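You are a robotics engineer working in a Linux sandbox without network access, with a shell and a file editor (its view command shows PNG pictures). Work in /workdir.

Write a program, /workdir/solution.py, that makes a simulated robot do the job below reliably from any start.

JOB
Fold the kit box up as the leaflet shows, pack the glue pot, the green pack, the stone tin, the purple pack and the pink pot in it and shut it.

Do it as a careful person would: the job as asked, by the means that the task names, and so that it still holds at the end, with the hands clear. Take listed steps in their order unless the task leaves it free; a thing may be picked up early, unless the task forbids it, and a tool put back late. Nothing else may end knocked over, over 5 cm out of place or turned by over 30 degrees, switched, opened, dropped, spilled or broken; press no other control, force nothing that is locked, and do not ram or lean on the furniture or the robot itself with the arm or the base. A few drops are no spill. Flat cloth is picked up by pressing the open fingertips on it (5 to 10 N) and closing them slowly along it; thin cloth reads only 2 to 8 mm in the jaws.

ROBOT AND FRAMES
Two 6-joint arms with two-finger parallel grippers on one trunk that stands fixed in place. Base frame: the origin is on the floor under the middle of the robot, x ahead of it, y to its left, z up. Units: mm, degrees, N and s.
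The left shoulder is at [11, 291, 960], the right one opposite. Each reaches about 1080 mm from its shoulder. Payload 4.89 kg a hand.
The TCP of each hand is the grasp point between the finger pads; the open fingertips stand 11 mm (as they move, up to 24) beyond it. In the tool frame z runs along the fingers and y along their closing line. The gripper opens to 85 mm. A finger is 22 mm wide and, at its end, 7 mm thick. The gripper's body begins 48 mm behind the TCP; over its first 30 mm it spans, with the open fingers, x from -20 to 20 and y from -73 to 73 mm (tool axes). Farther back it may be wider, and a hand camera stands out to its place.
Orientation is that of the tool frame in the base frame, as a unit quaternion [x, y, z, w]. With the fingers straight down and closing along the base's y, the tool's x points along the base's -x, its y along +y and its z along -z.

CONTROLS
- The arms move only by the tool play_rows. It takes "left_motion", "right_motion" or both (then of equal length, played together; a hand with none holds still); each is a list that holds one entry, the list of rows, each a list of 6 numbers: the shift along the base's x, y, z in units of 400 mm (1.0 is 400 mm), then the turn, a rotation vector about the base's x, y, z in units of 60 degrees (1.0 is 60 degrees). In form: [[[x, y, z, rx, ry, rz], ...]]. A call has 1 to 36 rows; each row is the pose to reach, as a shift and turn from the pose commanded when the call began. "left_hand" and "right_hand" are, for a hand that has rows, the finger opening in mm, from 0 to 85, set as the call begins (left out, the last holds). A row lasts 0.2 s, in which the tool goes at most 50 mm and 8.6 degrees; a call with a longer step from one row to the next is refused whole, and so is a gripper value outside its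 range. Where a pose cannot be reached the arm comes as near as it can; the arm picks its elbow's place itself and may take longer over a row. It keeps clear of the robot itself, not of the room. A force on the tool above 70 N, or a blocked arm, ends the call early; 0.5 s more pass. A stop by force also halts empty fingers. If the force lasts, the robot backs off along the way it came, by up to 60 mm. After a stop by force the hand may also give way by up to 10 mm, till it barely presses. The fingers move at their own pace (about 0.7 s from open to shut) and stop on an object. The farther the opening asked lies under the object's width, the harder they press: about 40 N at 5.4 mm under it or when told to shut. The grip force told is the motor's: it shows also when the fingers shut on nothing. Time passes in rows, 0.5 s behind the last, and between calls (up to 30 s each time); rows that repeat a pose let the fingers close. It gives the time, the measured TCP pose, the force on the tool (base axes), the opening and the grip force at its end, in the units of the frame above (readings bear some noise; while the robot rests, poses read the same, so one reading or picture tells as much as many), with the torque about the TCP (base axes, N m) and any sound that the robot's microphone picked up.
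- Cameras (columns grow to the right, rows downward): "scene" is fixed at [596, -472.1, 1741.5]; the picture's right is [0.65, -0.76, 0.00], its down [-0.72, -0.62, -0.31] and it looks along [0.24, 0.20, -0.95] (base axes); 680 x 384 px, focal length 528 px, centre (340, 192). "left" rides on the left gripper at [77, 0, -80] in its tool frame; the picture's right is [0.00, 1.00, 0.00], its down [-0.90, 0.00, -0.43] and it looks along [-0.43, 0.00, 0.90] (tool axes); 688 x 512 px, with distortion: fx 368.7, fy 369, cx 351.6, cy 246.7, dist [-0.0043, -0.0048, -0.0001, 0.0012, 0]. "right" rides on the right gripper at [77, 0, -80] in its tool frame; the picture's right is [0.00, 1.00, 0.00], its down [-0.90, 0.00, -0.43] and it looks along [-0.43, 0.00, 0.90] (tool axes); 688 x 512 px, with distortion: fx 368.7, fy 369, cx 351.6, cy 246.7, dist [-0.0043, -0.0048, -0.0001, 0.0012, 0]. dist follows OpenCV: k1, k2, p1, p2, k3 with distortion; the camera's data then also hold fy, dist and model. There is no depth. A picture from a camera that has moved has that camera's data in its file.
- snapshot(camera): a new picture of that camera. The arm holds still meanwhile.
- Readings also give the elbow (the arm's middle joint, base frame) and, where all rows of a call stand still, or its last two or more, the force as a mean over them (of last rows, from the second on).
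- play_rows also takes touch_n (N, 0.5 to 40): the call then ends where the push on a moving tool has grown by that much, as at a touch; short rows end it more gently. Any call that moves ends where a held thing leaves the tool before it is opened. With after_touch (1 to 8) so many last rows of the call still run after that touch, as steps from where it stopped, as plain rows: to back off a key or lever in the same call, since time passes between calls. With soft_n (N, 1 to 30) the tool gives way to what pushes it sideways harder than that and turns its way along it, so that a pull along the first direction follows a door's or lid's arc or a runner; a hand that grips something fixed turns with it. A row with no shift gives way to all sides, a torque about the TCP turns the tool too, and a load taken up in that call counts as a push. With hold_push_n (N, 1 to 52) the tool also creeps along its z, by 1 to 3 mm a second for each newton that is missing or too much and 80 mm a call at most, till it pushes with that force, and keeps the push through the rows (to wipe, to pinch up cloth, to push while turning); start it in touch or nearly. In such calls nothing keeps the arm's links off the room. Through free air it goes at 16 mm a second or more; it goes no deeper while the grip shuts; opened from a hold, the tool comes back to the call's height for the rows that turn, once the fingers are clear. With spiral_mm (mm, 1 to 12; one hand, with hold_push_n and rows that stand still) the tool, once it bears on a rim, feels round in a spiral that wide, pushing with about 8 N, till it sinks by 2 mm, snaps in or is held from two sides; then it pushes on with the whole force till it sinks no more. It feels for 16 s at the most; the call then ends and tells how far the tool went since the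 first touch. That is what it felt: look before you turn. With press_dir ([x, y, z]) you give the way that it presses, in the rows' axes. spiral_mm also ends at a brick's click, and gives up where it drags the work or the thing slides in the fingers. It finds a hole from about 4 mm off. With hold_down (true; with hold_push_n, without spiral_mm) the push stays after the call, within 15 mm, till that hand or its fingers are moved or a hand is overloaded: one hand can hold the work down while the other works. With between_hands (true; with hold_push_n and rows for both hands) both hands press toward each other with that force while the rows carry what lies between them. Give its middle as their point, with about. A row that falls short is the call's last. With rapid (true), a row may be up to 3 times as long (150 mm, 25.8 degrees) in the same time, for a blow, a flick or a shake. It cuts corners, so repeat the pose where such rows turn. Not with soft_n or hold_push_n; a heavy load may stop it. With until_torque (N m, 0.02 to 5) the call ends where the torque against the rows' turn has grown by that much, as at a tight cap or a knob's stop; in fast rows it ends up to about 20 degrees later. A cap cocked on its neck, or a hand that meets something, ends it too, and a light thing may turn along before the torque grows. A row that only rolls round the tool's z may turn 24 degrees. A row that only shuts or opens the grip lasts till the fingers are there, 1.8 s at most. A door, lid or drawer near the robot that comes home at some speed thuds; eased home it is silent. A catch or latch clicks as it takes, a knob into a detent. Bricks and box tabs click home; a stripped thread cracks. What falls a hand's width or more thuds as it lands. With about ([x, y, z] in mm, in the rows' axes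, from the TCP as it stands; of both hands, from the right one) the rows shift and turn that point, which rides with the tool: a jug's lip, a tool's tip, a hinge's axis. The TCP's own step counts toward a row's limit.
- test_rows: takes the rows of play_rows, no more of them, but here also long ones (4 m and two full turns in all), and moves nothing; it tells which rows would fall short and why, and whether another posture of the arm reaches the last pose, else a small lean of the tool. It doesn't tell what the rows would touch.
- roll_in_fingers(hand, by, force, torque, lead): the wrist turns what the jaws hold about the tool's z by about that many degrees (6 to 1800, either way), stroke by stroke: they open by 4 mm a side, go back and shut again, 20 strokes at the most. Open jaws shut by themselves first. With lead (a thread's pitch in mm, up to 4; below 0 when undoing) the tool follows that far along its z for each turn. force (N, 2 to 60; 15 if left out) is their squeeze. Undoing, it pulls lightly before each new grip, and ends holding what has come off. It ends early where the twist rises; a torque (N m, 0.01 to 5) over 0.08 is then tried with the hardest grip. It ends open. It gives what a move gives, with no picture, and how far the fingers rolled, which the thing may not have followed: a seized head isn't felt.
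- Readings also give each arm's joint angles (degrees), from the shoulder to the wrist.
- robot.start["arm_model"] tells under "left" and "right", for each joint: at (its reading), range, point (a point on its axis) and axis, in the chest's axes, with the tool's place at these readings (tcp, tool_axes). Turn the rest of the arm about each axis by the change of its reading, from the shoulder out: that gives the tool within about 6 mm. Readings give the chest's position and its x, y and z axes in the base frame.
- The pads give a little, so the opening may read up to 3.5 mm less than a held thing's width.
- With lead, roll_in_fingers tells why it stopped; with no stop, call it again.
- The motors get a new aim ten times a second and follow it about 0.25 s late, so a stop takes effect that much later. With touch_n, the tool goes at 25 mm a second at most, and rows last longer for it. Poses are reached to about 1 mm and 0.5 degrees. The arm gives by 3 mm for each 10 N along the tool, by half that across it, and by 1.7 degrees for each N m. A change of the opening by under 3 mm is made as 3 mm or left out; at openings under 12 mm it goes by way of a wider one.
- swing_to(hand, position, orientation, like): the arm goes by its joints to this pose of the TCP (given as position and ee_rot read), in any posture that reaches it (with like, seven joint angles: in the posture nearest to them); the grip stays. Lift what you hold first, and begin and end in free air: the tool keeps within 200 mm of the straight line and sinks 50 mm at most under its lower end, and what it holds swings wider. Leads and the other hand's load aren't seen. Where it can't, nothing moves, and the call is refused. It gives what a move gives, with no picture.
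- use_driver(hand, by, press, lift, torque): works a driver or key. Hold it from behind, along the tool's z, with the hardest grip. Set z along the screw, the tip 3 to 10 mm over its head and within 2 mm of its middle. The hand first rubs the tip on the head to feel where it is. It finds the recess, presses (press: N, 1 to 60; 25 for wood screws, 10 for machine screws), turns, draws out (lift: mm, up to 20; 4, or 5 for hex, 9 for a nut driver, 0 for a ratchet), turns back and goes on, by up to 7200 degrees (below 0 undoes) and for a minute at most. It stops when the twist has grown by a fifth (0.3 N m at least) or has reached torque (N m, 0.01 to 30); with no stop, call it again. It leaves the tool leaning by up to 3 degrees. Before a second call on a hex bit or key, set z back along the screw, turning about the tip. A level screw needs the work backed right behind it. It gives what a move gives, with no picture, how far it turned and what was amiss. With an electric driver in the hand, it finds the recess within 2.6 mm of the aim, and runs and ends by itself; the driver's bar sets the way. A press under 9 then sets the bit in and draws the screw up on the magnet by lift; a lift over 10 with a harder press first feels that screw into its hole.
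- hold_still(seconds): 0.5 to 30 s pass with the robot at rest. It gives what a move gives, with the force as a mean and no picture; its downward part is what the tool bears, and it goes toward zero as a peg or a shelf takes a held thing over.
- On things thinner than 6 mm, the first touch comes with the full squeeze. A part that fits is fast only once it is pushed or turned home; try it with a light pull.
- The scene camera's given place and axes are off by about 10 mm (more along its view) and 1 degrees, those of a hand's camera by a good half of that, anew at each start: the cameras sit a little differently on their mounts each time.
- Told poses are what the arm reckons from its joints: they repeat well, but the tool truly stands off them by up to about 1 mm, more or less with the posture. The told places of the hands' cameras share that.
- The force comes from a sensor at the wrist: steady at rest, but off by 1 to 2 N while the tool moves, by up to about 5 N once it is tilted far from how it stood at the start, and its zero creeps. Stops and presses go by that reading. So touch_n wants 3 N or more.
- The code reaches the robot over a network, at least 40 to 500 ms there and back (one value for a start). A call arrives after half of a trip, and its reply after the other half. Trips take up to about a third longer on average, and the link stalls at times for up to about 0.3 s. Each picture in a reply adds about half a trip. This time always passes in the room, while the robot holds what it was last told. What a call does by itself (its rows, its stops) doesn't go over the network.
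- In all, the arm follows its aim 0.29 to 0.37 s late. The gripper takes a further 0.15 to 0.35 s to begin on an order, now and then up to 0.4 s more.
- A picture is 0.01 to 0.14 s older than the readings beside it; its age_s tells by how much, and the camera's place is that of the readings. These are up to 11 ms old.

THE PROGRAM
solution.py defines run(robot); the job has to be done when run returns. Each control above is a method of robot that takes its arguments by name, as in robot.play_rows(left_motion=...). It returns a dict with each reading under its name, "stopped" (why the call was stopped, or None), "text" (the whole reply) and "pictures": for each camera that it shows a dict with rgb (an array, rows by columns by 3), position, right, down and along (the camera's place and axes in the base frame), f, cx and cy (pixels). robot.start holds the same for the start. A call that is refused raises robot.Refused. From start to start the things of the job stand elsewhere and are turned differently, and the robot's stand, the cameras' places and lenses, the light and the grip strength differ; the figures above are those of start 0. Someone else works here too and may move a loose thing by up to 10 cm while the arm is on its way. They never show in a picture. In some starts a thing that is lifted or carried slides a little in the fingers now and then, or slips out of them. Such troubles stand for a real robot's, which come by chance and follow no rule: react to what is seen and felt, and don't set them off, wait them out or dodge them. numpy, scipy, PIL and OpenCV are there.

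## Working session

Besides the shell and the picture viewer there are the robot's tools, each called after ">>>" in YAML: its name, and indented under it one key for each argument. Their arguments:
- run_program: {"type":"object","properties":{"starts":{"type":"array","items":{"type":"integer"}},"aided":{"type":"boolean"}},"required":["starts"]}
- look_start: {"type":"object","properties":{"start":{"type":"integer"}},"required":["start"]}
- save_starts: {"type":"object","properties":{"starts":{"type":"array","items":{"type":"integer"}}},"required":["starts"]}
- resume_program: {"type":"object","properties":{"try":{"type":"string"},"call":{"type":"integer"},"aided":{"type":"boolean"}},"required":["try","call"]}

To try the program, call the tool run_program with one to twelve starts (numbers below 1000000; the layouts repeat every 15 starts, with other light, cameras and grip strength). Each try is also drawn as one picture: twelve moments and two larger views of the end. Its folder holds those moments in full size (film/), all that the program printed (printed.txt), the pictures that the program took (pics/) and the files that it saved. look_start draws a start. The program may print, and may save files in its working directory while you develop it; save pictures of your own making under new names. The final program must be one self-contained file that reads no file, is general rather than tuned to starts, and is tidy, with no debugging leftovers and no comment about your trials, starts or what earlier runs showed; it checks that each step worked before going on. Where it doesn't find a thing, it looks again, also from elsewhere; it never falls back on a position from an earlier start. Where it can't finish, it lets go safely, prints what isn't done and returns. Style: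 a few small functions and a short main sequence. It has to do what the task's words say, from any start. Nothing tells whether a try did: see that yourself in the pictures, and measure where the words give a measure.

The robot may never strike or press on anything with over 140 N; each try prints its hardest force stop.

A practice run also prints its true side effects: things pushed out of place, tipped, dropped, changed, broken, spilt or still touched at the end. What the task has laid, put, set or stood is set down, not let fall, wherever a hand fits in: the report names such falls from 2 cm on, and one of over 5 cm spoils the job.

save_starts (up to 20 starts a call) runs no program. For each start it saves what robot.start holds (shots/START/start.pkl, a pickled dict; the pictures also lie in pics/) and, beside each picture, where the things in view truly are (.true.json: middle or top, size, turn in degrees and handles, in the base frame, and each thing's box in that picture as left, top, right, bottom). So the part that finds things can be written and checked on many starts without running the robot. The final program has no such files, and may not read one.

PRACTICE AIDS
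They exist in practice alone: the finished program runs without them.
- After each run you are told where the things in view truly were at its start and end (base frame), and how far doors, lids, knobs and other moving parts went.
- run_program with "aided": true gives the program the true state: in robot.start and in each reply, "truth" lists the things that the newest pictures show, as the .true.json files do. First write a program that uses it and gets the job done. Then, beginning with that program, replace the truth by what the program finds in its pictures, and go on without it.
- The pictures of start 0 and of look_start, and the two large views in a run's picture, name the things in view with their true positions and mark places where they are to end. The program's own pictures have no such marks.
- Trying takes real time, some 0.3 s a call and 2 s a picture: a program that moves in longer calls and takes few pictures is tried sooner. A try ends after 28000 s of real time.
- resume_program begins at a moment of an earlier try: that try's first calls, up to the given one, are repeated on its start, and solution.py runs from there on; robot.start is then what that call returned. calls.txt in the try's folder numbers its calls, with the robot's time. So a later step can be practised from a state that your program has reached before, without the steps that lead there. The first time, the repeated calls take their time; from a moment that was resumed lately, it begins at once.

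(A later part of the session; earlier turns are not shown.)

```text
truly, at the end (base frame, mm): kit box middle [701.0, -48.0, 741.0], turned -179.0 degrees; glue pot middle [702.0, -49.0, 759.0], turned 101.0 degrees; kit box inside top [701.0, -50.0, 742.0], turned -179.0 degrees; green pack middle [748.0, -48.0, 752.0], turned 91.0 degrees; pink pot middle [699.0, -7.0, 756.0], turned -114.0 degrees; kit box lid middle [701.0, -53.0, 791.0], turned to 92.6 degrees (shut 90.0, open 0.0); kit box right lid wing middle [621.0, -52.0, 771.0], turned to 95.5 degrees (shut 90.0, open 0.0); kit box right back ear middle [645.0, -127.0, 768.0], turned to 89.6 degrees (shut 90.0, open 0.0); kit box right side middle [615.0, -50.0, 768.0], turned to 89.4 degrees (shut 90.0, open 0.0); kit box back wall middle [702.0, -129.0, 768.0], turned to 89.2 degrees (shut 90.0, open 0.0); kit box wall top middle [700.0, 30.0, 794.0], turned to 84.1 degrees (shut 90.0, open 0.0); kit box right front ear middle [643.0, 29.0, 768.0], turned to 89.6 degrees (shut 90.0, open 0.0); kit box left back ear middle [760.0, -125.0, 768.0], turned to 89.6 degrees (shut 90.0, open 0.0); kit box lid flap middle [700.0, 23.0, 767.0], turned to 87.5 degrees (shut 90.0, open 0.0); kit box inner wall middle [700.0, 26.0, 768.0], turned to 95.1 degrees (shut 90.0, open 0.0); kit box front wall middle [700.0, 33.0, 768.0], turned to 89.5 degrees (shut 90.0, open 0.0)
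truly, parts that move: kit box right side turns from 90 (shut) to 0 (open) degrees: 0 at the start, 0 to 152.4 on the way, 89.4 at the end; kit box right back ear turns from 90 (shut) to 0 (open) degrees: 0 at the start, -46.2 to 142.5 on the way, 89.6 at the end; kit box right front ear turns from 90 (shut) to 0 (open) degrees: -0 at the start, -46.3 to 141 on the way, 89.6 at the end; kit box inner wall turns from 90 (shut) to 0 (open) degrees: -0 at the start, -0 to 141.1 on the way, 95.1 at the end; kit box right lid wing turns from 90 (shut) to 0 (open) degrees: 0 at the start, 0 to 160.9 on the way, 95.5 at the end; kit box wall top turns from 90 (shut) to 0 (open) degrees: -0 at the start, -0 to 85.5 on the way, 84.1 at the end; kit box front wall turns from 90 (shut) to 0 (open) degrees: -0 at the start, -0.1 to 90.5 on the way, 89.5 at the end; kit box back wall turns from 90 (shut) to 0 (open) degrees: -0 at the start, -1.1 to 90.5 on the way, 89.2 at the end
Done: move the green pack to a better place
Done: raise the far side
Done: raise the near side
Done: fold the back ears in
Done: fold the front ears in
Done: crease the inner wall
Done: raise the front wall
Done: lock the front wall
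Done: fold the lid's flap
Done: fold the far wing
Done: fold the near wing
Done: raise the back wall
Done: pack the glue pot
Done: pack the green pack
Done: pack the stone tin
Trouble in the step 'pack the purple pack': it is not in the fingers
Trouble in the step 'pack the purple pack': it is not in the fingers
Done: pack the purple pack
Done: pack the pink pot
Done: shut the lid

start 41: the program ran to its end; ended at 1359 s after 510 calls; force stops 0; side effects: none; picture: runs/038_start41/film.png
truly, at the start (base frame, mm): kit box middle [781.0, -190.0, 741.0], turned 163.0 degrees; glue pot middle [1008.0, -57.0, 756.0], turned -35.0 degrees; kit box inside top [780.0, -191.0, 742.0], turned 163.0 degrees; green pack middle [938.0, -13.0, 750.0], turned 102.0 degrees; stone tin middle [972.0, -220.0, 750.0], turned -118.0 degrees; purple pack middle [1023.0, -400.0, 751.0], turned 175.0 degrees; pink pot middle [956.0, -411.0, 753.0], turned 61.0 degrees; kit box right lid wing middle [621.0, -364.0, 741.0], turned to 0.0 degrees (shut 90.0, open 0.0); kit box lid middle [720.0, -391.0, 741.0], turned to 0.0 degrees (shut 90.0, open 0.0); brown tray middle [730.0, 153.0, 751.0], turned -90.0 degrees; kit box lid flap middle [692.0, -484.0, 741.0], turned to 0.0 degrees (shut 90.0, open 0.0); kit box right back ear middle [642.0, -259.0, 741.0], turned to 0.0 degrees (shut 90.0, open 0.0); kit box back wall middle [750.0, -292.0, 741.0], turned to -0.0 degrees (shut 90.0, open 0.0); kit box left lid wing middle [817.0, -424.0, 741.0], turned to 0.0 degrees (shut 90.0, open 0.0); kit box right front ear middle [704.0, -55.0, 741.0], turned to -0.0 degrees (shut 90.0, open 0.0); ring stand middle [757.0, 296.0, 763.0], turned 0.0 degrees
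truly, at the end (base frame, mm): kit box middle [703.0, -47.0, 741.0], turned -180.0 degrees; glue pot middle [703.0, -47.0, 759.0], turned -35.0 degrees; kit box inside top [703.0, -48.0, 742.0], turned -180.0 degrees; green pack middle [750.0, -46.0, 752.0], turned 91.0 degrees; stone tin middle [703.0, -92.0, 752.0], turned 152.0 degrees; purple pack middle [656.0, -48.0, 753.0], turned -179.0 degrees; kit box lid middle [703.0, -52.0, 791.0], turned to 93.3 degrees (shut 90.0, open 0.0); kit box right lid wing middle [623.0, -50.0, 771.0], turned to 96.6 degrees (shut 90.0, open 0.0); kit box right back ear middle [646.0, -125.0, 768.0], turned to 89.5 degrees (shut 90.0, open 0.0); kit box right side middle [617.0, -47.0, 768.0], turned to 89.5 degrees (shut 90.0, open 0.0); kit box back wall middle [704.0, -128.0, 768.0], turned to 88.4 degrees (shut 90.0, open 0.0); kit box wall top middle [703.0, 31.0, 794.0], turned to 83.2 degrees (shut 90.0, open 0.0); kit box right front ear middle [645.0, 31.0, 768.0], turned to 89.6 degrees (shut 90.0, open 0.0); kit box left back ear middle [762.0, -124.0, 768.0], turned to 89.5 degrees (shut 90.0, open 0.0); kit box lid flap middle [703.0, 24.0, 767.0], turned to 86.7 degrees (shut 90.0, open 0.0); kit box inner wall middle [703.0, 28.0, 769.0], turned to 96.0 degrees (shut 90.0, open 0.0)
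truly, parts that move: kit box right lid wing turns from 90 (shut) to 0 (open) degrees: 0 at the start, 0 to 163.1 on the way, 96.6 at the end; kit box lid turns from 90 (shut) to 0 (open) degrees: 0 at the start, -1.2 to 93.3 on the way, 93.3 at the end; kit box lid flap turns from 90 (shut) to 0 (open) degrees: 0 at the start, 0 to 110.9 on the way, 86.7 at the end; kit box right back ear turns from 90 (shut) to 0 (open) degrees: 0 at the start, -49.1 to 142.8 on the way, 89.5 at the end; kit box back wall turns from 90 (shut) to 0 (open) degrees: -0 at the start, -1.2 to 90.5 on the way, 88.4 at the end; kit box left lid wing turns from 90 (shut) to 0 (open) degrees: 0 at the start, 0 to 163.8 on the way, 97.1 at the end; kit box right front ear turns from 90 (shut) to 0 (open) degrees: -0 at the start, -49.2 to 141.9 on the way, 89.6 at the end; kit box left back ear turns from 90 (shut) to 0 (open) degrees: 0 at the start, -48.9 to 141.8 on the way, 89.5 at the end
Done: move the glue pot to a better place
Done: move the green pack to a better place
Done: raise the far side
Done: raise the near side
Done: fold the back ears in
Done: fold the front ears in
Done: crease the inner wall
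Done: raise the front wall
Done: lock the front wall
Done: fold the lid's flap
Done: fold the far wing
Done: fold the near wing
Done: raise the back wall
Done: pack the glue pot
Done: pack the green pack
Done: pack the stone tin
Done: pack the purple pack
Done: pack the pink pot
Done: shut the lid

start 42: the program ran to its end; ended at 1206 s after 504 calls; force stops 0; side effects: none; picture: runs/038_start42/film.png
truly, at the start (base frame, mm): kit box middle [774.0, -202.0, 741.0], turned 159.0 degrees; glue pot middle [964.0, -221.0, 756.0], turned -149.0 degrees; kit box inside top [774.0, -203.0, 742.0], turned 159.0 degrees; green pack middle [997.0, -68.0, 750.0], turned -80.0 degrees; stone tin middle [989.0, -142.0, 750.0], turned 18.0 degrees; purple pack middle [998.0, -382.0, 751.0], turned 4.0 degrees; pink pot middle [1014.0, -291.0, 753.0], turned 40.0 degrees; kit box right lid wing middle [602.0, -364.0, 741.0], turned to 0.0 degrees (shut 90.0, open 0.0); kit box right back ear middle [631.0, -261.0, 741.0], turned to 0.0 degrees (shut 90.0, open 0.0); kit box lid middle [699.0, -397.0, 741.0], turned to 0.0 degrees (shut 90.0, open 0.0); kit box lid flap middle [664.0, -489.0, 741.0], turned to 0.0 degrees (shut 90.0, open 0.0); brown tray middle [730.0, 153.0, 751.0], turned -90.0 degrees; kit box back wall middle [736.0, -302.0, 741.0], turned to -0.0 degrees (shut 90.0, open 0.0); kit box right side middle [669.0, -161.0, 741.0], turned to -0.0 degrees (shut 90.0, open 0.0); ring stand middle [757.0, 296.0, 763.0], turned 0.0 degrees; kit box right front ear middle [708.0, -62.0, 741.0], turned to -0.0 degrees (shut 90.0, open 0.0)
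truly, at the end (base frame, mm): kit box middle [701.0, -47.0, 741.0], turned -180.0 degrees; kit box inside top [701.0, -49.0, 742.0], turned -180.0 degrees; green pack middle [749.0, -47.0, 752.0], turned -89.0 degrees; stone tin middle [701.0, -92.0, 752.0], turned -72.0 degrees; purple pack middle [654.0, -48.0, 753.0], turned 0.0 degrees; kit box lid middle [701.0, -53.0, 791.0], turned to 93.1 degrees (shut 90.0, open 0.0); kit box right lid wing middle [621.0, -50.0, 771.0], turned to 96.3 degrees (shut 90.0, open 0.0); kit box right back ear middle [644.0, -126.0, 768.0], turned to 89.5 degrees (shut 90.0, open 0.0); kit box right side middle [615.0, -48.0, 768.0], turned to 89.4 degrees (shut 90.0, open 0.0); kit box back wall middle [702.0, -128.0, 768.0], turned to 88.8 degrees (shut 90.0, open 0.0); kit box wall top middle [701.0, 31.0, 794.0], turned to 86.9 degrees (shut 90.0, open 0.0); kit box right front ear middle [643.0, 30.0, 768.0], turned to 89.6 degrees (shut 90.0, open 0.0); kit box left back ear middle [760.0, -125.0, 768.0], turned to 89.5 degrees (shut 90.0, open 0.0); kit box lid flap middle [701.0, 24.0, 767.0], turned to 87.0 degrees (shut 90.0, open 0.0); kit box inner wall middle [701.0, 27.0, 768.0], turned to 92.3 degrees (shut 90.0, open 0.0); kit box front wall middle [701.0, 34.0, 768.0], turned to 89.5 degrees (shut 90.0, open 0.0)
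truly, parts that move: kit box right lid wing turns from 90 (shut) to 0 (open) degrees: 0 at the start, 0 to 162.7 on the way, 96.3 at the end; kit box right back ear turns from 90 (shut) to 0 (open) degrees: 0 at the start, -52.7 to 143.2 on the way, 89.5 at the end; kit box lid turns from 90 (shut) to 0 (open) degrees: 0 at the start, -1.1 to 93.1 on the way, 93.1 at the end; kit box lid flap turns from 90 (shut) to 0 (open) degrees: 0 at the start, 0 to 113.2 on the way, 87 at the end; kit box back wall turns from 90 (shut) to 0 (open) degrees: -0 at the start, -1.1 to 90.5 on the way, 88.8 at the end; kit box right side turns from 90 (shut) to 0 (open) degrees: -0 at the start, -0 to 154.1 on the way, 89.4 at the end; kit box right front ear turns from 90 (shut) to 0 (open) degrees: -0 at the start, -52.7 to 140.2 on the way, 89.6 at the end; kit box left lid wing turns from 90 (shut) to 0 (open) degrees: 0 at the start, 0 to 163.5 on the way, 96.7 at the end
Done: move the green pack to a better place
Done: move the stone tin to a better place
Done: raise the far side
Done: raise the near side
Done: fold the back ears in
Done: fold the front ears in
Done: crease the inner wall
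Done: raise the front wall
Done: lock the front wall
Done: fold the lid's flap
Done: fold the far wing
Done: fold the near wing
Done: raise the back wall
Done: pack the glue pot
Done: pack the green pack
Done: pack the stone tin
Done: pack the purple pack
Trouble in the step 'pack the pink pot': it is not in the fingers
Done: pack the pink pot
Done: shut the lid

start 43: the program ran to its end; ended at 1163 s after 490 calls; force stops 0; side effects: none; picture: runs/038_start43/film.png
truly, at the start (base frame, mm): kit box middle [770.0, -146.0, 741.0], turned 159.0 degrees; glue pot middle [1008.0, -180.0, 756.0], turned 22.0 degrees; kit box inside top [769.0, -148.0, 742.0], turned 159.0 degrees; green pack middle [982.0, -94.0, 750.0], turned 2.0 degrees; stone tin middle [963.0, -276.0, 750.0], turned -142.0 degrees; purple pack middle [987.0, -450.0, 751.0], turned 8.0 degrees; pink pot middle [906.0, -387.0, 753.0], turned 22.0 degrees; brown tray middle [730.0, 153.0, 751.0], turned -90.0 degrees; kit box right front ear middle [703.0, -6.0, 741.0], turned to -0.0 degrees (shut 90.0, open 0.0); ring stand middle [757.0, 296.0, 763.0], turned 0.0 degrees; kit box right lid wing middle [597.0, -308.0, 741.0], turned to 0.0 degrees (shut 90.0, open 0.0); kit box inner wall middle [829.0, 7.0, 741.0], turned to -0.0 degrees (shut 90.0, open 0.0); kit box right side middle [665.0, -106.0, 741.0], turned to -0.0 degrees (shut 90.0, open 0.0); kit box wall top middle [819.0, -19.0, 741.0], turned to -0.0 degrees (shut 90.0, open 0.0); kit box front wall middle [808.0, -47.0, 741.0], turned to -0.0 degrees (shut 90.0, open 0.0); kit box lid flap middle [659.0, -433.0, 741.0], turned to 0.0 degrees (shut 90.0, open 0.0)
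truly, at the end (base frame, mm): kit box middle [698.0, -47.0, 741.0], turned -179.0 degrees; kit box inside top [698.0, -49.0, 742.0], turned -179.0 degrees; stone tin middle [699.0, -92.0, 752.0], turned 128.0 degrees; kit box lid middle [698.0, -54.0, 791.0], turned to 94.2 degrees (shut 90.0, open 0.0); kit box right lid wing middle [618.0, -52.0, 771.0], turned to 97.2 degrees (shut 90.0, open 0.0); kit box right back ear middle [641.0, -126.0, 768.0], turned to 89.5 degrees (shut 90.0, open 0.0); kit box right side middle [612.0, -48.0, 768.0], turned to 89.6 degrees (shut 90.0, open 0.0); kit box back wall middle [699.0, -129.0, 768.0], turned to 87.8 degrees (shut 90.0, open 0.0); kit box wall top middle [697.0, 31.0, 794.0], turned to 83.7 degrees (shut 90.0, open 0.0); kit box right front ear middle [640.0, 30.0, 768.0], turned to 89.6 degrees (shut 90.0, open 0.0); kit box left back ear middle [757.0, -125.0, 768.0], turned to 89.5 degrees (shut 90.0, open 0.0); kit box inner wall middle [697.0, 27.0, 769.0], turned to 95.4 degrees (shut 90.0, open 0.0); kit box lid flap middle [697.0, 23.0, 766.0], turned to 85.6 degrees (shut 90.0, open 0.0); kit box front wall middle [697.0, 34.0, 768.0], turned to 89.5 degrees (shut 90.0, open 0.0); kit box left side middle [785.0, -46.0, 768.0], turned to 89.6 degrees (shut 90.0, open 0.0); ring stand middle [757.0, 296.0, 763.0], turned 0.0 degrees
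truly, parts that move: kit box right front ear turns from 90 (shut) to 0 (open) degrees: -0 at the start, -49.2 to 141.2 on the way, 89.6 at the end; kit box right lid wing turns from 90 (shut) to 0 (open) degrees: 0 at the start, 0 to 164.4 on the way, 97.2 at the end; kit box inner wall turns from 90 (shut) to 0 (open) degrees: -0 at the start, -0 to 142.5 on the way, 95.4 at the end; kit box right side turns from 90 (shut) to 0 (open) degrees: -0 at the start, -0.1 to 153.2 on the way, 89.6 at the end; kit box wall top turns from 90 (shut) to 0 (open) degrees: -0 at the start, -0 to 84 on the way, 83.7 at the end; kit box front wall turns from 90 (shut) to 0 (open) degrees: -0 at the start, -0 to 90.5 on the way, 89.5 at the end; kit box lid flap turns from 90 (shut) to 0 (open) degrees: 0 at the start, 0 to 112.7 on the way, 85.6 at the end; kit box right back ear turns from 90 (shut) to 0 (open) degrees: 0 at the start, -49.1 to 142.3 on the way, 89.5 at the end
Done: move the glue pot to a better place
Done: move the green pack to a better place
Done: move the purple pack to a better place
Done: raise the far side
Done: raise the near side
Done: fold the back ears in
Done: fold the front ears in
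Done: crease the inner wall
Done: raise the front wall
Done: lock the front wall
Done: fold the lid's flap
Done: fold the far wing
Done: fold the near wing
Done: raise the back wall
Done: pack the glue pot
Done: pack the green pack
Done: pack the stone tin
Done: pack the purple pack
Done: pack the pink pot
Done: shut the lid

start 44: the program ran to its end; ended at 138 s after 57 calls; force stops 0; side effects: none; picture: runs/038_start44/film.png
truly, at the start (base frame, mm): kit box middle [750.0, -212.0, 741.0], turned 147.0 degrees; glue pot middle [1012.0, -112.0, 756.0], turned -71.0 degrees; kit box inside top [749.0, -213.0, 742.0], turned 147.0 degrees; green pack middle [985.0, -199.0, 750.0], turned -19.0 degrees; stone tin middle [912.0, -374.0, 750.0], turned -151.0 degrees; purple pack middle [1000.0, -293.0, 751.0], turned 125.0 degrees; pink pot middle [1012.0, -427.0, 753.0], turned -122.0 degrees; kit box right lid wing middle [547.0, -333.0, 741.0], turned to 0.0 degrees (shut 90.0, open 0.0); kit box lid flap middle [581.0, -469.0, 741.0], turned to 0.0 degrees (shut 90.0, open 0.0); kit box right front ear middle [715.0, -61.0, 741.0], turned to -0.0 degrees (shut 90.0, open 0.0); kit box lid middle [635.0, -387.0, 741.0], turned to -0.0 degrees (shut 90.0, open 0.0); brown tray middle [730.0, 153.0, 751.0], turned -90.0 degrees; kit box right back ear middle [598.0, -239.0, 741.0], turned to 0.0 degrees (shut 90.0, open 0.0); kit box right side middle [656.0, -150.0, 741.0], turned to -0.0 degrees (shut 90.0, open 0.0); kit box back wall middle [691.0, -301.0, 741.0], turned to -0.0 degrees (shut 90.0, open 0.0); kit box left lid wing middle [718.0, -446.0, 741.0], turned to 0.0 degrees (shut 90.0, open 0.0)
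truly, at the end (base frame, mm): kit box middle [703.0, -212.0, 741.0], turned 178.0 degrees; glue pot middle [1066.0, -31.0, 756.0], turned -69.0 degrees; kit box inside top [703.0, -213.0, 743.0], turned 178.0 degrees; green pack middle [985.0, -199.0, 750.0], turned -19.0 degrees; stone tin middle [912.0, -374.0, 750.0], turned -151.0 degrees; purple pack middle [1000.0, -293.0, 751.0], turned 125.0 degrees; pink pot middle [1012.0, -427.0, 753.0], turned -122.0 degrees; kit box left front ear middle [819.0, -109.0, 741.0], turned to 0.0 degrees (shut 90.0, open 0.0); ring stand middle [757.0, 296.0, 763.0], turned 0.0 degrees; kit box left side middle [815.0, -216.0, 741.0], turned to 0.0 degrees (shut 90.0, open 0.0); brown tray middle [730.0, 153.0, 751.0], turned -90.0 degrees; kit box front wall middle [707.0, -105.0, 741.0], turned to -0.0 degrees (shut 90.0, open 0.0); kit box wall top middle [708.0, -76.0, 741.0], turned to -0.0 degrees (shut 90.0, open 0.0); kit box inner wall middle [709.0, -47.0, 741.0], turned to 0.0 degrees (shut 90.0, open 0.0); kit box left back ear middle [811.0, -322.0, 741.0], turned to 0.0 degrees (shut 90.0, open 0.0); box leaflet middle [1162.0, -314.0, 873.0], turned -87.0 degrees
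truly, parts that move: kit box right lid wing turns from 90 (shut) to 0 (open) degrees: 0 at the start, 0 to 0.1 on the way, 0.1 at the end; kit box lid flap turns from 90 (shut) to 0 (open) degrees: 0 at the start, 0 to 0 on the way, 0 at the end; kit box right front ear turns from 90 (shut) to 0 (open) degrees: -0 at the start, -0 to -0 on the way, 0 at the end; kit box lid turns from 90 (shut) to 0 (open) degrees: -0 at the start, -0 to -0 on the way, 0 at the end; kit box right back ear turns from 90 (shut) to 0 (open) degrees: 0 at the start, 0 to 0 on the way, 0 at the end; kit box right side turns from 90 (shut) to 0 (open) degrees: -0 at the start, -0 to -0 on the way, 0 at the end; kit box back wall turns from 90 (shut) to 0 (open) degrees: -0 at the start, -0 to -0 on the way, -0 at the end; kit box left lid wing turns from 90 (shut) to 0 (open) degrees: 0 at the start, 0 to 0.1 on the way, 0.1 at the end
Trouble in the step 'move the glue pot to a better place': it is not in the fingers
Not done: move the glue pot to a better place (the glue pot is out of reach), and all that follows it.
```

```bash
cd /workdir
cp dev/kit.py dev/kit_v2.py; sed -n '/PLAN glue/,$p' runs/038_start44/log.txt | cut -c1-170; for s in 30 32 35 36 38 39 41 42 43; do echo "== $s $(grep -c '^BOX 136' runs/038_start$s/log.txt) $(grep -c 'BARE.*False' runs/038_start$s/log.txt) $(grep -o 'ARMS[-0-9]*\|WALL[-0-9]*' runs/038_start$s/log.txt | sort -u | awk '/ARMS/{v=substr($0,5)+0; if(a==""||v<a)a=v} /WALL/{v=substr($0,5)+0; if(w==""||v<w)w=v} END{print "arms",a,"wall",w}') $(grep -o 'heard: [a-z, ]*' runs/038_start$s/log.txt | tr '\n' ';')"; grep -B8 "not in the fingers" runs/038_start$s/log.txt | grep -v "^--\|PLAN\|BOX" | grep -o "ITEM [a-z ]*[0-9.]* \[[^]]*\]\|g[0-9]*/[0-9]*\|left the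 tool" | tr '\n' ' '; grep -A9 "not in the fingers" runs/038_start$s/log.txt | grep -o "ITEM [a-z ]*[0-9.]* \[[^]]*\]" | tr '\n' ' '; echo; done
```

```text
PLAN glue pot Grip(heading=0, lean=24, width=34, askew=0) []
PLAN glue pot Grip(heading=0, lean=24, width=34, askew=0) ['[908.0 -151.0 742.7]']
47 119s R[988.7 -112.6 826.9] F[0.7 0.4 -0.5] g52/0   | 
48 122s R[1006.6 -113.0 785.4] F[0.7 0.3 0.1] g52/0   | 
49 125s R[1007.1 -112.6 785.4] F[0.6 0.4 -0.4] g30/0   | 
## Trouble in the step 'move the glue pot to a better place': it is not in the fingers
50 127s R[1007.1 -112.6 785.4] F[0.5 0.4 -0.4] g46/0   | 
51 129s R[987.0 -112.8 851.0] F[0.7 0.7 -1.2] g46/0   | 
52 130s L[559.7 289.8 960.8] F[0.5 0.0 -0.1] g0/30   | 
53 132s R[987.1 -112.7 942.4] F[0.0 0.2 -0.9] g46/0   | 
54 134s R[894.4 -113.3 1006.1] F[1.1 0.3 -0.8] g85/0   | 
ITEM glue pot 0.92 [1067.2 -31.8 743.7] 0 err ('[1.2 -0.8]', 69.0, 756.0, 0)
## Not done: move the glue pot to a better place (the glue pot is out of reach), and all that follows it.
56 136s L[559.7 289.7 960.8] F[0.4 0.0 -0.2] g0/31   | 
57 137s R[894.7 -113.3 1005.9] F[1.4 0.5 -0.9] g85/0   | 
END 137.4
== 30 12 0 arms  wall 11 heard: click, click  ;
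g85/0 g85/0 ITEM pink pot 0.91 [1002.9 -385.0 741.3] g52/0 g52/0 g30/0 ITEM pink pot 0.91 [990.0 -473.7 741.3] 
== 32 13 0 arms  wall -44 heard: click, click  ;

== 35 13 0 arms  wall 10 heard: click, click  ;
ITEM glue pot 0.94 [980.5 -157.9 742.8] g52/0 g52/0 g34/21 g30/0 left the tool g30/0 g30/0 ITEM purple pack 0.94 [953.3 -335.0 742.8] g62/0 g62/0 g44/12 g44/12 g40/0 left the tool g40/0 ITEM glue pot 0.94 [981.3 -160.8 742.8] ITEM purple pack 0.94 [860.8 -125.8 742.8] 
== 36 13 0 arms  wall 11 heard: click, click  ;
g85/0 g85/0 ITEM stone tin 0.91 [916.4 -326.2 741.5] g60/0 g60/0 g38/0 ITEM stone tin 0.98 [942.0 -381.7 741.5] 
== 38 13 0 arms  wall 16 heard: click, click  ;

== 39 13 0 arms 25 wall 14 heard: click, click  ;
g85/0 g85/0 ITEM purple pack 0.94 [976.2 -321.3 741.7] g63/0 g63/0 g40/0 ITEM purple pack 0.94 [1025.4 -264.7 741.7] g63/0 g63/0 g44/7 g44/7 g40/0 left the tool g40/0 ITEM purple pack 0.94 [1025.4 -264.7 741.7] ITEM purple pack 0.94 [992.9 -230.5 741.7] 
== 41 13 0 arms  wall 9 heard: click, click  ;

== 42 13 0 arms 25 wall 15 heard: click, click  ;
ITEM pink pot 0.91 [1014.5 -290.8 741.4] g52/0 g52/0 g34/21 g30/0 left the tool g30/0 g30/0 ITEM pink pot 0.91 [1036.8 -279.8 741.4] 
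== 43 13 0 arms  wall 16 heard: click, click  ;
```

View /workdir/runs/038_start41/film.png

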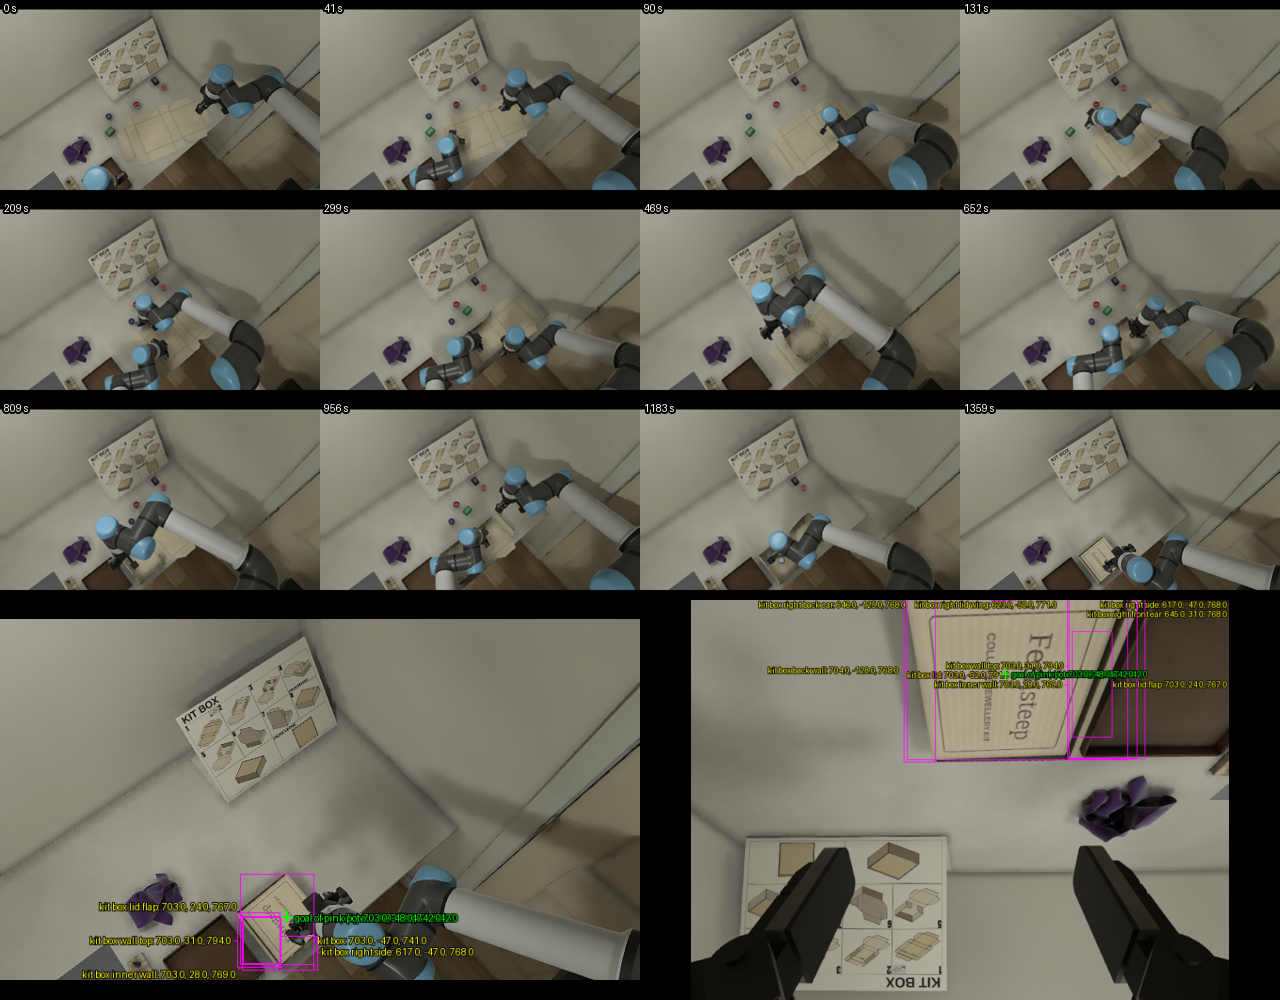

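```bash
cd /workdir; wc dev/kit.py; sed -n 1,330p dev/kit.py
```

```text
  944  5650 46313 dev/kit.py
"""Folds the kit box, packs the five things into it and shuts it.

The box's frame has its origin on the table under the middle of the base, y toward the front wall and z up.
One hand holds the card down while the other folds it; the right hand's camera finds and checks everything.
"""
import re
from collections import namedtuple
from itertools import product

import cv2
import numpy as np
from scipy.optimize import least_squares
from scipy.spatial.transform import Rotation as Rot

HANDS = ("left", "right")
SHOULDERS = {"left": np.array([60.0, 420.0, 960.0]), "right": np.array([60.0, -420.0, 960.0])}
UP = np.array([0.0, 0.0, 1.0])
TIP = 23.6          # shut fingertips beyond the TCP
HALF = 11.0         # half of a finger's width
SET = 0.6           # share of a fold that a crease keeps ...
SET_TIME = 7.0      # ... once it has been held this long
CARD = 0.09         # how much yellower the card is than the table
DESK = 740.0        # a desk's usual height, till this one is measured
TRAY_SIZE, TRAY_HEIGHT = 184.0, 22.0
FOLD_PLACE, PACK_PLACE, WALL = (-30, -361, 0), (-27, -199, 0), -741     # from the middle of the tray
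LOW, HIGH = 42 * UP, 66 * UP      # how high things are carried over each other and over the box's walls

# paint: the share of its width that is coloured, and from which height; hue: its range in degrees
Item = namedtuple("Item", "name length width height round paint hue vivid spot heading")
ITEMS = (Item("glue pot", 34, 34, 33, True, (0.9, 22), (96, 140), 0.16, (0, 0, 2), 0),
         Item("green pack", 48, 34, 20, False, (1, 1), (194, 238), 0.2, (47, 0, 2), 0),
         Item("stone tin", 42, 42, 20, True, (0.86, 20), (-14, 8), 0.26, (0, -44, 2), -90),
         Item("purple pack", 44, 32, 22, False, (0.97, 2), (26, 58), 0.12, (-47, 0, 2), 0),
         Item("pink pot", 34, 34, 26, True, (0.94, 4), (10, 30), 0.28, (0, 42, 2), 90))
Sighting = namedtuple("Sighting", "score place yaw")
Grip = namedtuple("Grip", "heading lean width askew")
Flap = namedtuple("Flap", "hinge out length")


class Stuck(Exception):
    """A step did not go as it should."""


# ---------------------------------------------------------------- geometry

def turn(axis, degrees):
    return Rot.from_euler(axis, degrees, degrees=True)


def unit(degrees):
    return np.array([np.cos(np.radians(degrees)), np.sin(np.radians(degrees)), 0.0])


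def span(vector):
    """The length of a vector as seen from above."""
    return np.linalg.norm(vector[..., :2], axis=-1)


def grid(xs, ys, z):
    x, y = np.meshgrid(xs, ys, indexing="ij")
    return np.dstack([x, y, np.full(x.shape, float(z))])


def attitude(heading, lean=0.0, roll=0.0):
    """Fingers down, their tips swung by `lean` toward `heading`; at roll 0 the camera trails."""
    return turn("z", heading) * turn("y", -lean) * turn("z", roll) * Rot.from_quat([0, 1, 0, 0])


def tip_depth(gap):
    """How far the fingertips stand beyond the TCP at an opening."""
    return np.sqrt(57.15 ** 2 - (gap / 2 - 5.5) ** 2) - 33.05


def wrist_joints(hand, pose):
    """The three joints of the wrist, from the hand backward."""
    along, side = pose[1].apply([0, 0, 1]), np.sign(SHOULDERS[hand][1])
    first = pose[0] - 242 * along
    x, y, _ = first - SHOULDERS[hand]
    outward = unit(np.degrees(np.arctan2(y, x) + side * np.arcsin(127 / np.hypot(x, y))) + side * 90)
    back = side * np.cross(outward, along)
    second = first + 100 * back / np.linalg.norm(back)
    return np.array([first, second, second + 127 * outward])


def overreach(hand, pose):
    return np.linalg.norm(wrist_joints(hand, pose)[2] - SHOULDERS[hand]) - 810


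def within_reach(hand, pose):
    """The pose, drawn toward the shoulder as far as need be."""
    back = (SHOULDERS[hand] - pose[0]) * (1, 1, 0)
    return pose[0] + back / span(back) * 1.1 * max(0, overreach(hand, pose)), pose[1]


class Frame:
    def __init__(self, x, y, z, yaw):
        self.origin, self.yaw, self.rot = np.array([x, y, z], float), yaw, turn("z", yaw)

    def point(self, local):
        return self.origin + self.rot.apply(local)

    def local(self, point):
        return self.rot.inv().apply(point - self.origin)

    def pose(self, local, rot, offset=(0, 0, TIP)):
        """The TCP's pose that puts the tool's point `offset` on a point of this frame."""
        rot = self.rot * rot
        return self.point(local) - rot.apply(offset), rot


# ---------------------------------------------------------------- seeing

def outline(corners, height=2):
    """Points at half height and outward normals along one side's edges and along their mirror images."""
    rows = []
    for start, end in zip(np.array(corners, float), np.array(corners[1:], float)):
        length = np.linalg.norm(end - start)
        way = (end - start) / length
        rows += [[(*(start + way * k), height / 2), (way[1], -way[0], 0)] for k in np.arange(3, length - 2, 4)]
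    return np.concatenate([rows, np.array(rows) * (-1, 1, 1)])


LID = outline([(0, -330.5), (66, -330.5), (78.5, -286), (83, -279.5), (127, -262), (127, -187), (118, -169),
               (107, -153), (96, -143)])
BODY = outline([(96, -136.7), (126.5, -136.7), (136.3, -117), (136.3, -81), (138, -78), (138, 78), (136.3, 81),
                (136.3, 117), (126.5, 137), (90, 137), (83.3, 142), (80, 189), (0, 190)])
BLANK = np.concatenate([LID, BODY])
TUB = outline([(88.5, -70), (88.5, 82.4), (0, 82.4)], 53)


class Picture:
    """A hand camera's picture; `card` is 0 on the table, 1 on flat card, 2 on its walls and more on brown things."""

    def __init__(self, data, mount):
        self.data = data
        self.log = np.log(cv2.GaussianBlur(data["rgb"].astype(np.float32), (0, 0), 0.7) + 4)
        yellowness = np.float32([0.5, 0.5, -1])
        lit = self.log[self.log[..., 1] > np.log(45)]
        counts, levels = np.histogram(lit @ yellowness, np.arange(-0.4, 0.6, 0.01))
        counts = np.convolve(counts, (1, 2, 1), "same")
        palest = levels[np.argmax(counts > 0.3 * counts.max())]
        self.white = lit[abs(lit @ yellowness - palest - 0.02) < 0.02].mean(0)
        self.card = (self.log - self.white) @ yellowness / CARD
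        self.card[self.log[..., 1] < np.log(35)] = np.nan
        self.remount(mount)

    def remount(self, mount):
        """Correct the camera's told place by a shift and a turn in its own axes."""
        told = np.column_stack([self.data[axis] for axis in ("right", "down", "along")])
        self.eye = self.data["position"] + told @ mount[:3]
        self.axes = told @ Rot.from_rotvec(mount[3:], degrees=True).as_matrix()

    def project(self, points):
        ray = (points - self.eye) @ self.axes
        x, y = np.moveaxis(ray[..., :2] / np.maximum(ray[..., 2:], 1), -1, 0).clip(-2, 2)
        k1, k2, p1, p2, k3 = self.data["dist"]
        r = np.minimum(x * x + y * y, 2)
        bulge = 1 + r * (k1 + r * (k2 + r * k3))
        u = x * bulge + 2 * p1 * x * y + p2 * (r + 2 * x * x)
        v = y * bulge + 2 * p2 * x * y + p1 * (r + 2 * y * y)
        return np.stack([self.data["cx"] + self.data["f"] * u, self.data["cy"] + self.data["fy"] * v], -1)

    def sample(self, layer, points):
        """A layer's values at a table of points; nan where they are out of sight."""
        return cv2.remap(layer, self.project(points).astype(np.float32), None, cv2.INTER_LINEAR,
                         borderValue=(np.nan,) * 4)


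def search_box(picture, near, edges):
    """Roughly the place and turn, about `near`, at which most of the edges part card from something else."""
    tops, normals = edges[::len(edges) // 50, 0] * (1, 1, 2), edges[::len(edges) // 50, 1]
    places = (near.origin + grid(np.arange(-150, 151, 6), np.arange(-150, 151, 6), 0)).reshape(-1, 1, 3)
    best = []
    for yaw in near.yaw + np.arange(-54, 55, 3):
        inner, outer = (picture.sample(picture.card, places + turn("z", yaw).apply(tops + side * normals))
                        for side in (-5, 5))
        scores = ((abs(inner - 1.5) < 1) & (abs(outer - 1.5) > 1)).sum(1)
        best.append((scores.max(), *places[scores.argmax(), 0], yaw))
    return Frame(*max(best)[1:])


def match_edges(picture, box, edges, reach):
    """The edge points that show as a clean step from card to table, with each step's pixel and direction."""
    normals = box.rot.apply(edges[:, 1])
    facing = ((picture.eye - box.point(edges[:, 0])) * normals).sum(1) > 0
    local = edges[:, 0] * np.where(facing[:, None], (1, 1, 0), (1, 1, 2))
    steps = np.arange(-reach - 4, reach + 4.1, 0.5)
    card = picture.sample(picture.card, box.point(local)[:, None] + steps[:, None] * normals[:, None]).clip(max=1.3)
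    inner, outer = card[:, :5].mean(1), card[:, -5:].mean(1)
    clean = (inner > 0.55) & (abs(outer) < 0.45) & (inner - outer > 0.6) & np.isfinite(card.sum(1))
    share = ((card - outer[:, None])[clean] / (inner - outer)[clean, None]).clip(-0.1, 1.1)
    found = box.point(local)[clean] + normals[clean] * (share.sum(1, keepdims=True) - len(steps) / 2) / 2
    pixels = picture.project(found)
    along = picture.project(found + np.cross(normals[clean], UP)) - pixels
    return local[clean], pixels, along[:, ::-1] * (1, -1) / span(along)[:, None]


def fit_box(pictures, box, edges, calibrate=False):
    """The box that fits the edges, the share of them that it explains and, to calibrate, the camera's mount."""
    def frame(guess):
        return Frame(*guess[:2], box.origin[2], guess[2])

    def misses(guess):
        for picture in pictures if calibrate else ():
            picture.remount(guess[3:])
        return np.concatenate([((picture.project(frame(guess).point(points)) - pixels) * across).sum(1)
                               for picture, (points, pixels, across) in zip(pictures, matches)])

    guess = np.array([*box.origin[:2], box.yaw, *np.zeros(6 if calibrate else 0)])
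    for picture in pictures if calibrate else ():
        picture.remount(guess[3:])
    for reach in (12, 12, 6, 3, 3):
        matches = [match_edges(picture, frame(guess), edges, reach) for picture in pictures]
        if sum(len(points) for points, _, _ in matches) > 20:
            guess = least_squares(misses, guess, loss="cauchy", f_scale=reach / 4).x
    return frame(guess), (abs(misses(guess)) < 1.5).sum() / len(edges) / len(pictures), guess[3:]


def find_box(picture, near, edges):
    box, share, _ = fit_box([picture], near, edges)
    if share < 0.6:
        box, share, _ = max(fit_box([picture], search_box(picture, near, edges), edges), (box, share, None),
                            key=lambda fit: fit[1])
    return box if share > 0.4 else None


def find_tray(picture, table):
    """The foot of the middle of the brown patch that has the tray's size."""
    spots = grid(np.arange(400, 1100, 2), np.arange(-300, 500, 2), table + TRAY_HEIGHT)
    card = picture.sample(picture.card, spots)
    brown = cv2.morphologyEx((card > 2).astype(np.uint8), cv2.MORPH_CLOSE, np.ones((7, 7)))
    for patch in cv2.findContours(brown, cv2.RETR_EXTERNAL, cv2.CHAIN_APPROX_SIMPLE)[0]:
        (column, row), size, _ = cv2.minAreaRect(patch)
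        if np.allclose(np.multiply(size, 2), TRAY_SIZE, atol=25):
            return spots[round(row), round(column)] - UP * TRAY_HEIGHT
    return None


def silhouette(item, yaw, eye, level):
    """The item's coloured part, as `eye` sees it on the plane at `level`; all from the middle of its foot."""
    share, lowest = item.paint
    rim = [unit(a) for a in range(0, 360, 15)] if item.round else list(product((1, -1), (1, -1), (0,)))
    rim = turn("z", yaw).apply(np.array(rim) * (item.length, item.width, 0) * share / 2)
    rays = np.vstack([rim + UP * lowest, rim + UP * item.height]) - eye
    return cv2.convexHull((eye + rays * (level - eye[2]) / rays[:, 2:])[:, :2].astype(np.float32))


def find_item(picture, item, spots):
    """The patch of the item's colour that is most like it in shape; `spots` is a millimetre grid on the table."""
    level = (item.paint[1] + item.height) / 2
    red, green, blue = np.moveaxis(picture.sample(picture.log, spots + UP * level) - picture.white, -1, 0)
    hue = (np.degrees(np.arctan2(blue - green, red - green)) + 90) % 360 - 90
    mask = (hue > item.hue[0]) & (hue < item.hue[1]) & (np.hypot(red - green, blue - green) > item.vivid)
    mask = cv2.morphologyEx(mask.astype(np.uint8), cv2.MORPH_OPEN, np.ones((3, 3)))
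    mask = cv2.morphologyEx(mask, cv2.MORPH_CLOSE, np.ones((5, 5)))
    best = Sighting(0, None, 0)
    for patch in cv2.findContours(mask, cv2.RETR_EXTERNAL, cv2.CHAIN_APPROX_SIMPLE)[0]:
        if not 300 < cv2.contourArea(patch) < 4000:
            continue
        hull = cv2.convexHull(patch[..., ::-1].astype(np.float32))
        moments = cv2.moments(hull)
        middle = np.float32([moments["m10"], moments["m01"], 0]) / np.float32(moments["m00"])
        place = spots[0, 0] + middle
        for yaw in (0,) if item.round else range(-90, 90, 2):
            shape = silhouette(item, yaw, picture.eye - place, level)
            shared = cv2.intersectConvexConvex(hull - middle[:2], shape)[0]
            score = shared / (moments["m00"] + cv2.contourArea(shape) - shared)
            if score > best.score:
                best = Sighting(score, place, yaw)
    return best


class Eye:
    """The right hand's camera, and where it has seen things."""

    def __init__(self, arms):
        self.arms, self.mount, self.table = arms, np.zeros(6), DESK
        self.box = self.tray = None
        self.seen = {}

    def shoot(self, target, heading=0, lean=None, distance=380):
        """A picture with the target in the middle of the field that the fingers leave free."""
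        target = np.array([*target[:2], self.table])
        if self.tray is not None:
            target[1] = max(target[1], self.tray[1] + WALL + 230)
        if lean is None:
            lean = max(-14, (span(target - SHOULDERS["right"]) - 830) / 8)
        rot = attitude(heading, lean)
        self.arms.move("right", (target - rot.apply(np.array([-0.24, 0, 0.97]) * distance + (77, 0, -80)), rot),
                       gap=85, rest=1)
        return Picture(self.arms.robot.snapshot(camera="right")["pictures"]["right"], self.mount)

    def survey(self):
        """Find the tray and the flat blank; the blank, seen from all sides, also calibrates the camera."""
        for target in ((730, 40), (730, 120), (730, -80), (850, 40)):
            overview = self.shoot(target, 0, 10, 400)
            self.tray = find_tray(overview, self.table)
            if self.tray is not None:
                break
        else:
            raise Stuck("the tray is not to be seen")
        middle = self.tray + FOLD_PLACE + (55, 0, 0)
        pictures = [self.shoot(middle + (0, y, 0), heading, lean, distance) for y, heading, lean, distance in
                    ((10, 0, 25, 300), (-70, 50, 5, 380), (-40, -60, 15, 400), (-10, 0, -10, 430))]
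        for guess in [search_box(picture, Frame(*middle, 0), BLANK) for picture in reversed(pictures)]:
            box, share, _ = fit_box(pictures, guess, BLANK, True)
            if share > 0.4:
                break
        else:
            raise Stuck("the blank is not to be seen")
        self.table = self.arms.feel_height("right", box.origin) - 2
        self.arms.move("right", (self.tray + (0, WALL + 230, 230), attitude(0)))
        self.arms.correct_height("left", self.table + 2 - self.arms.feel_height("left", box.point((0, 110, 0))))
        self.box, _, self.mount = fit_box(pictures, Frame(*box.origin[:2], self.table, box.yaw), BLANK, True)
        overview.remount(self.mount)
        tray = find_tray(overview, self.table)
        self.tray = np.array([*(self.tray if tray is None else tray)[:2], self.table])
        for picture in (overview, *pictures):
            self.note_items(picture)

    def find_box(self, edges):
        spot = (-70, 60, 0) if edges is TUB else (0, -150, 0)
        for aside in ((0, 0, 0), (70, -70, 0), (70, 50, 0)):
            box = find_box(self.shoot(self.box.point(spot) + aside), self.box, edges)
            if box:
                self.box = box
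                return
        raise Stuck("the box is not to be seen")

    def is_bare(self, *points, lean=None):
```

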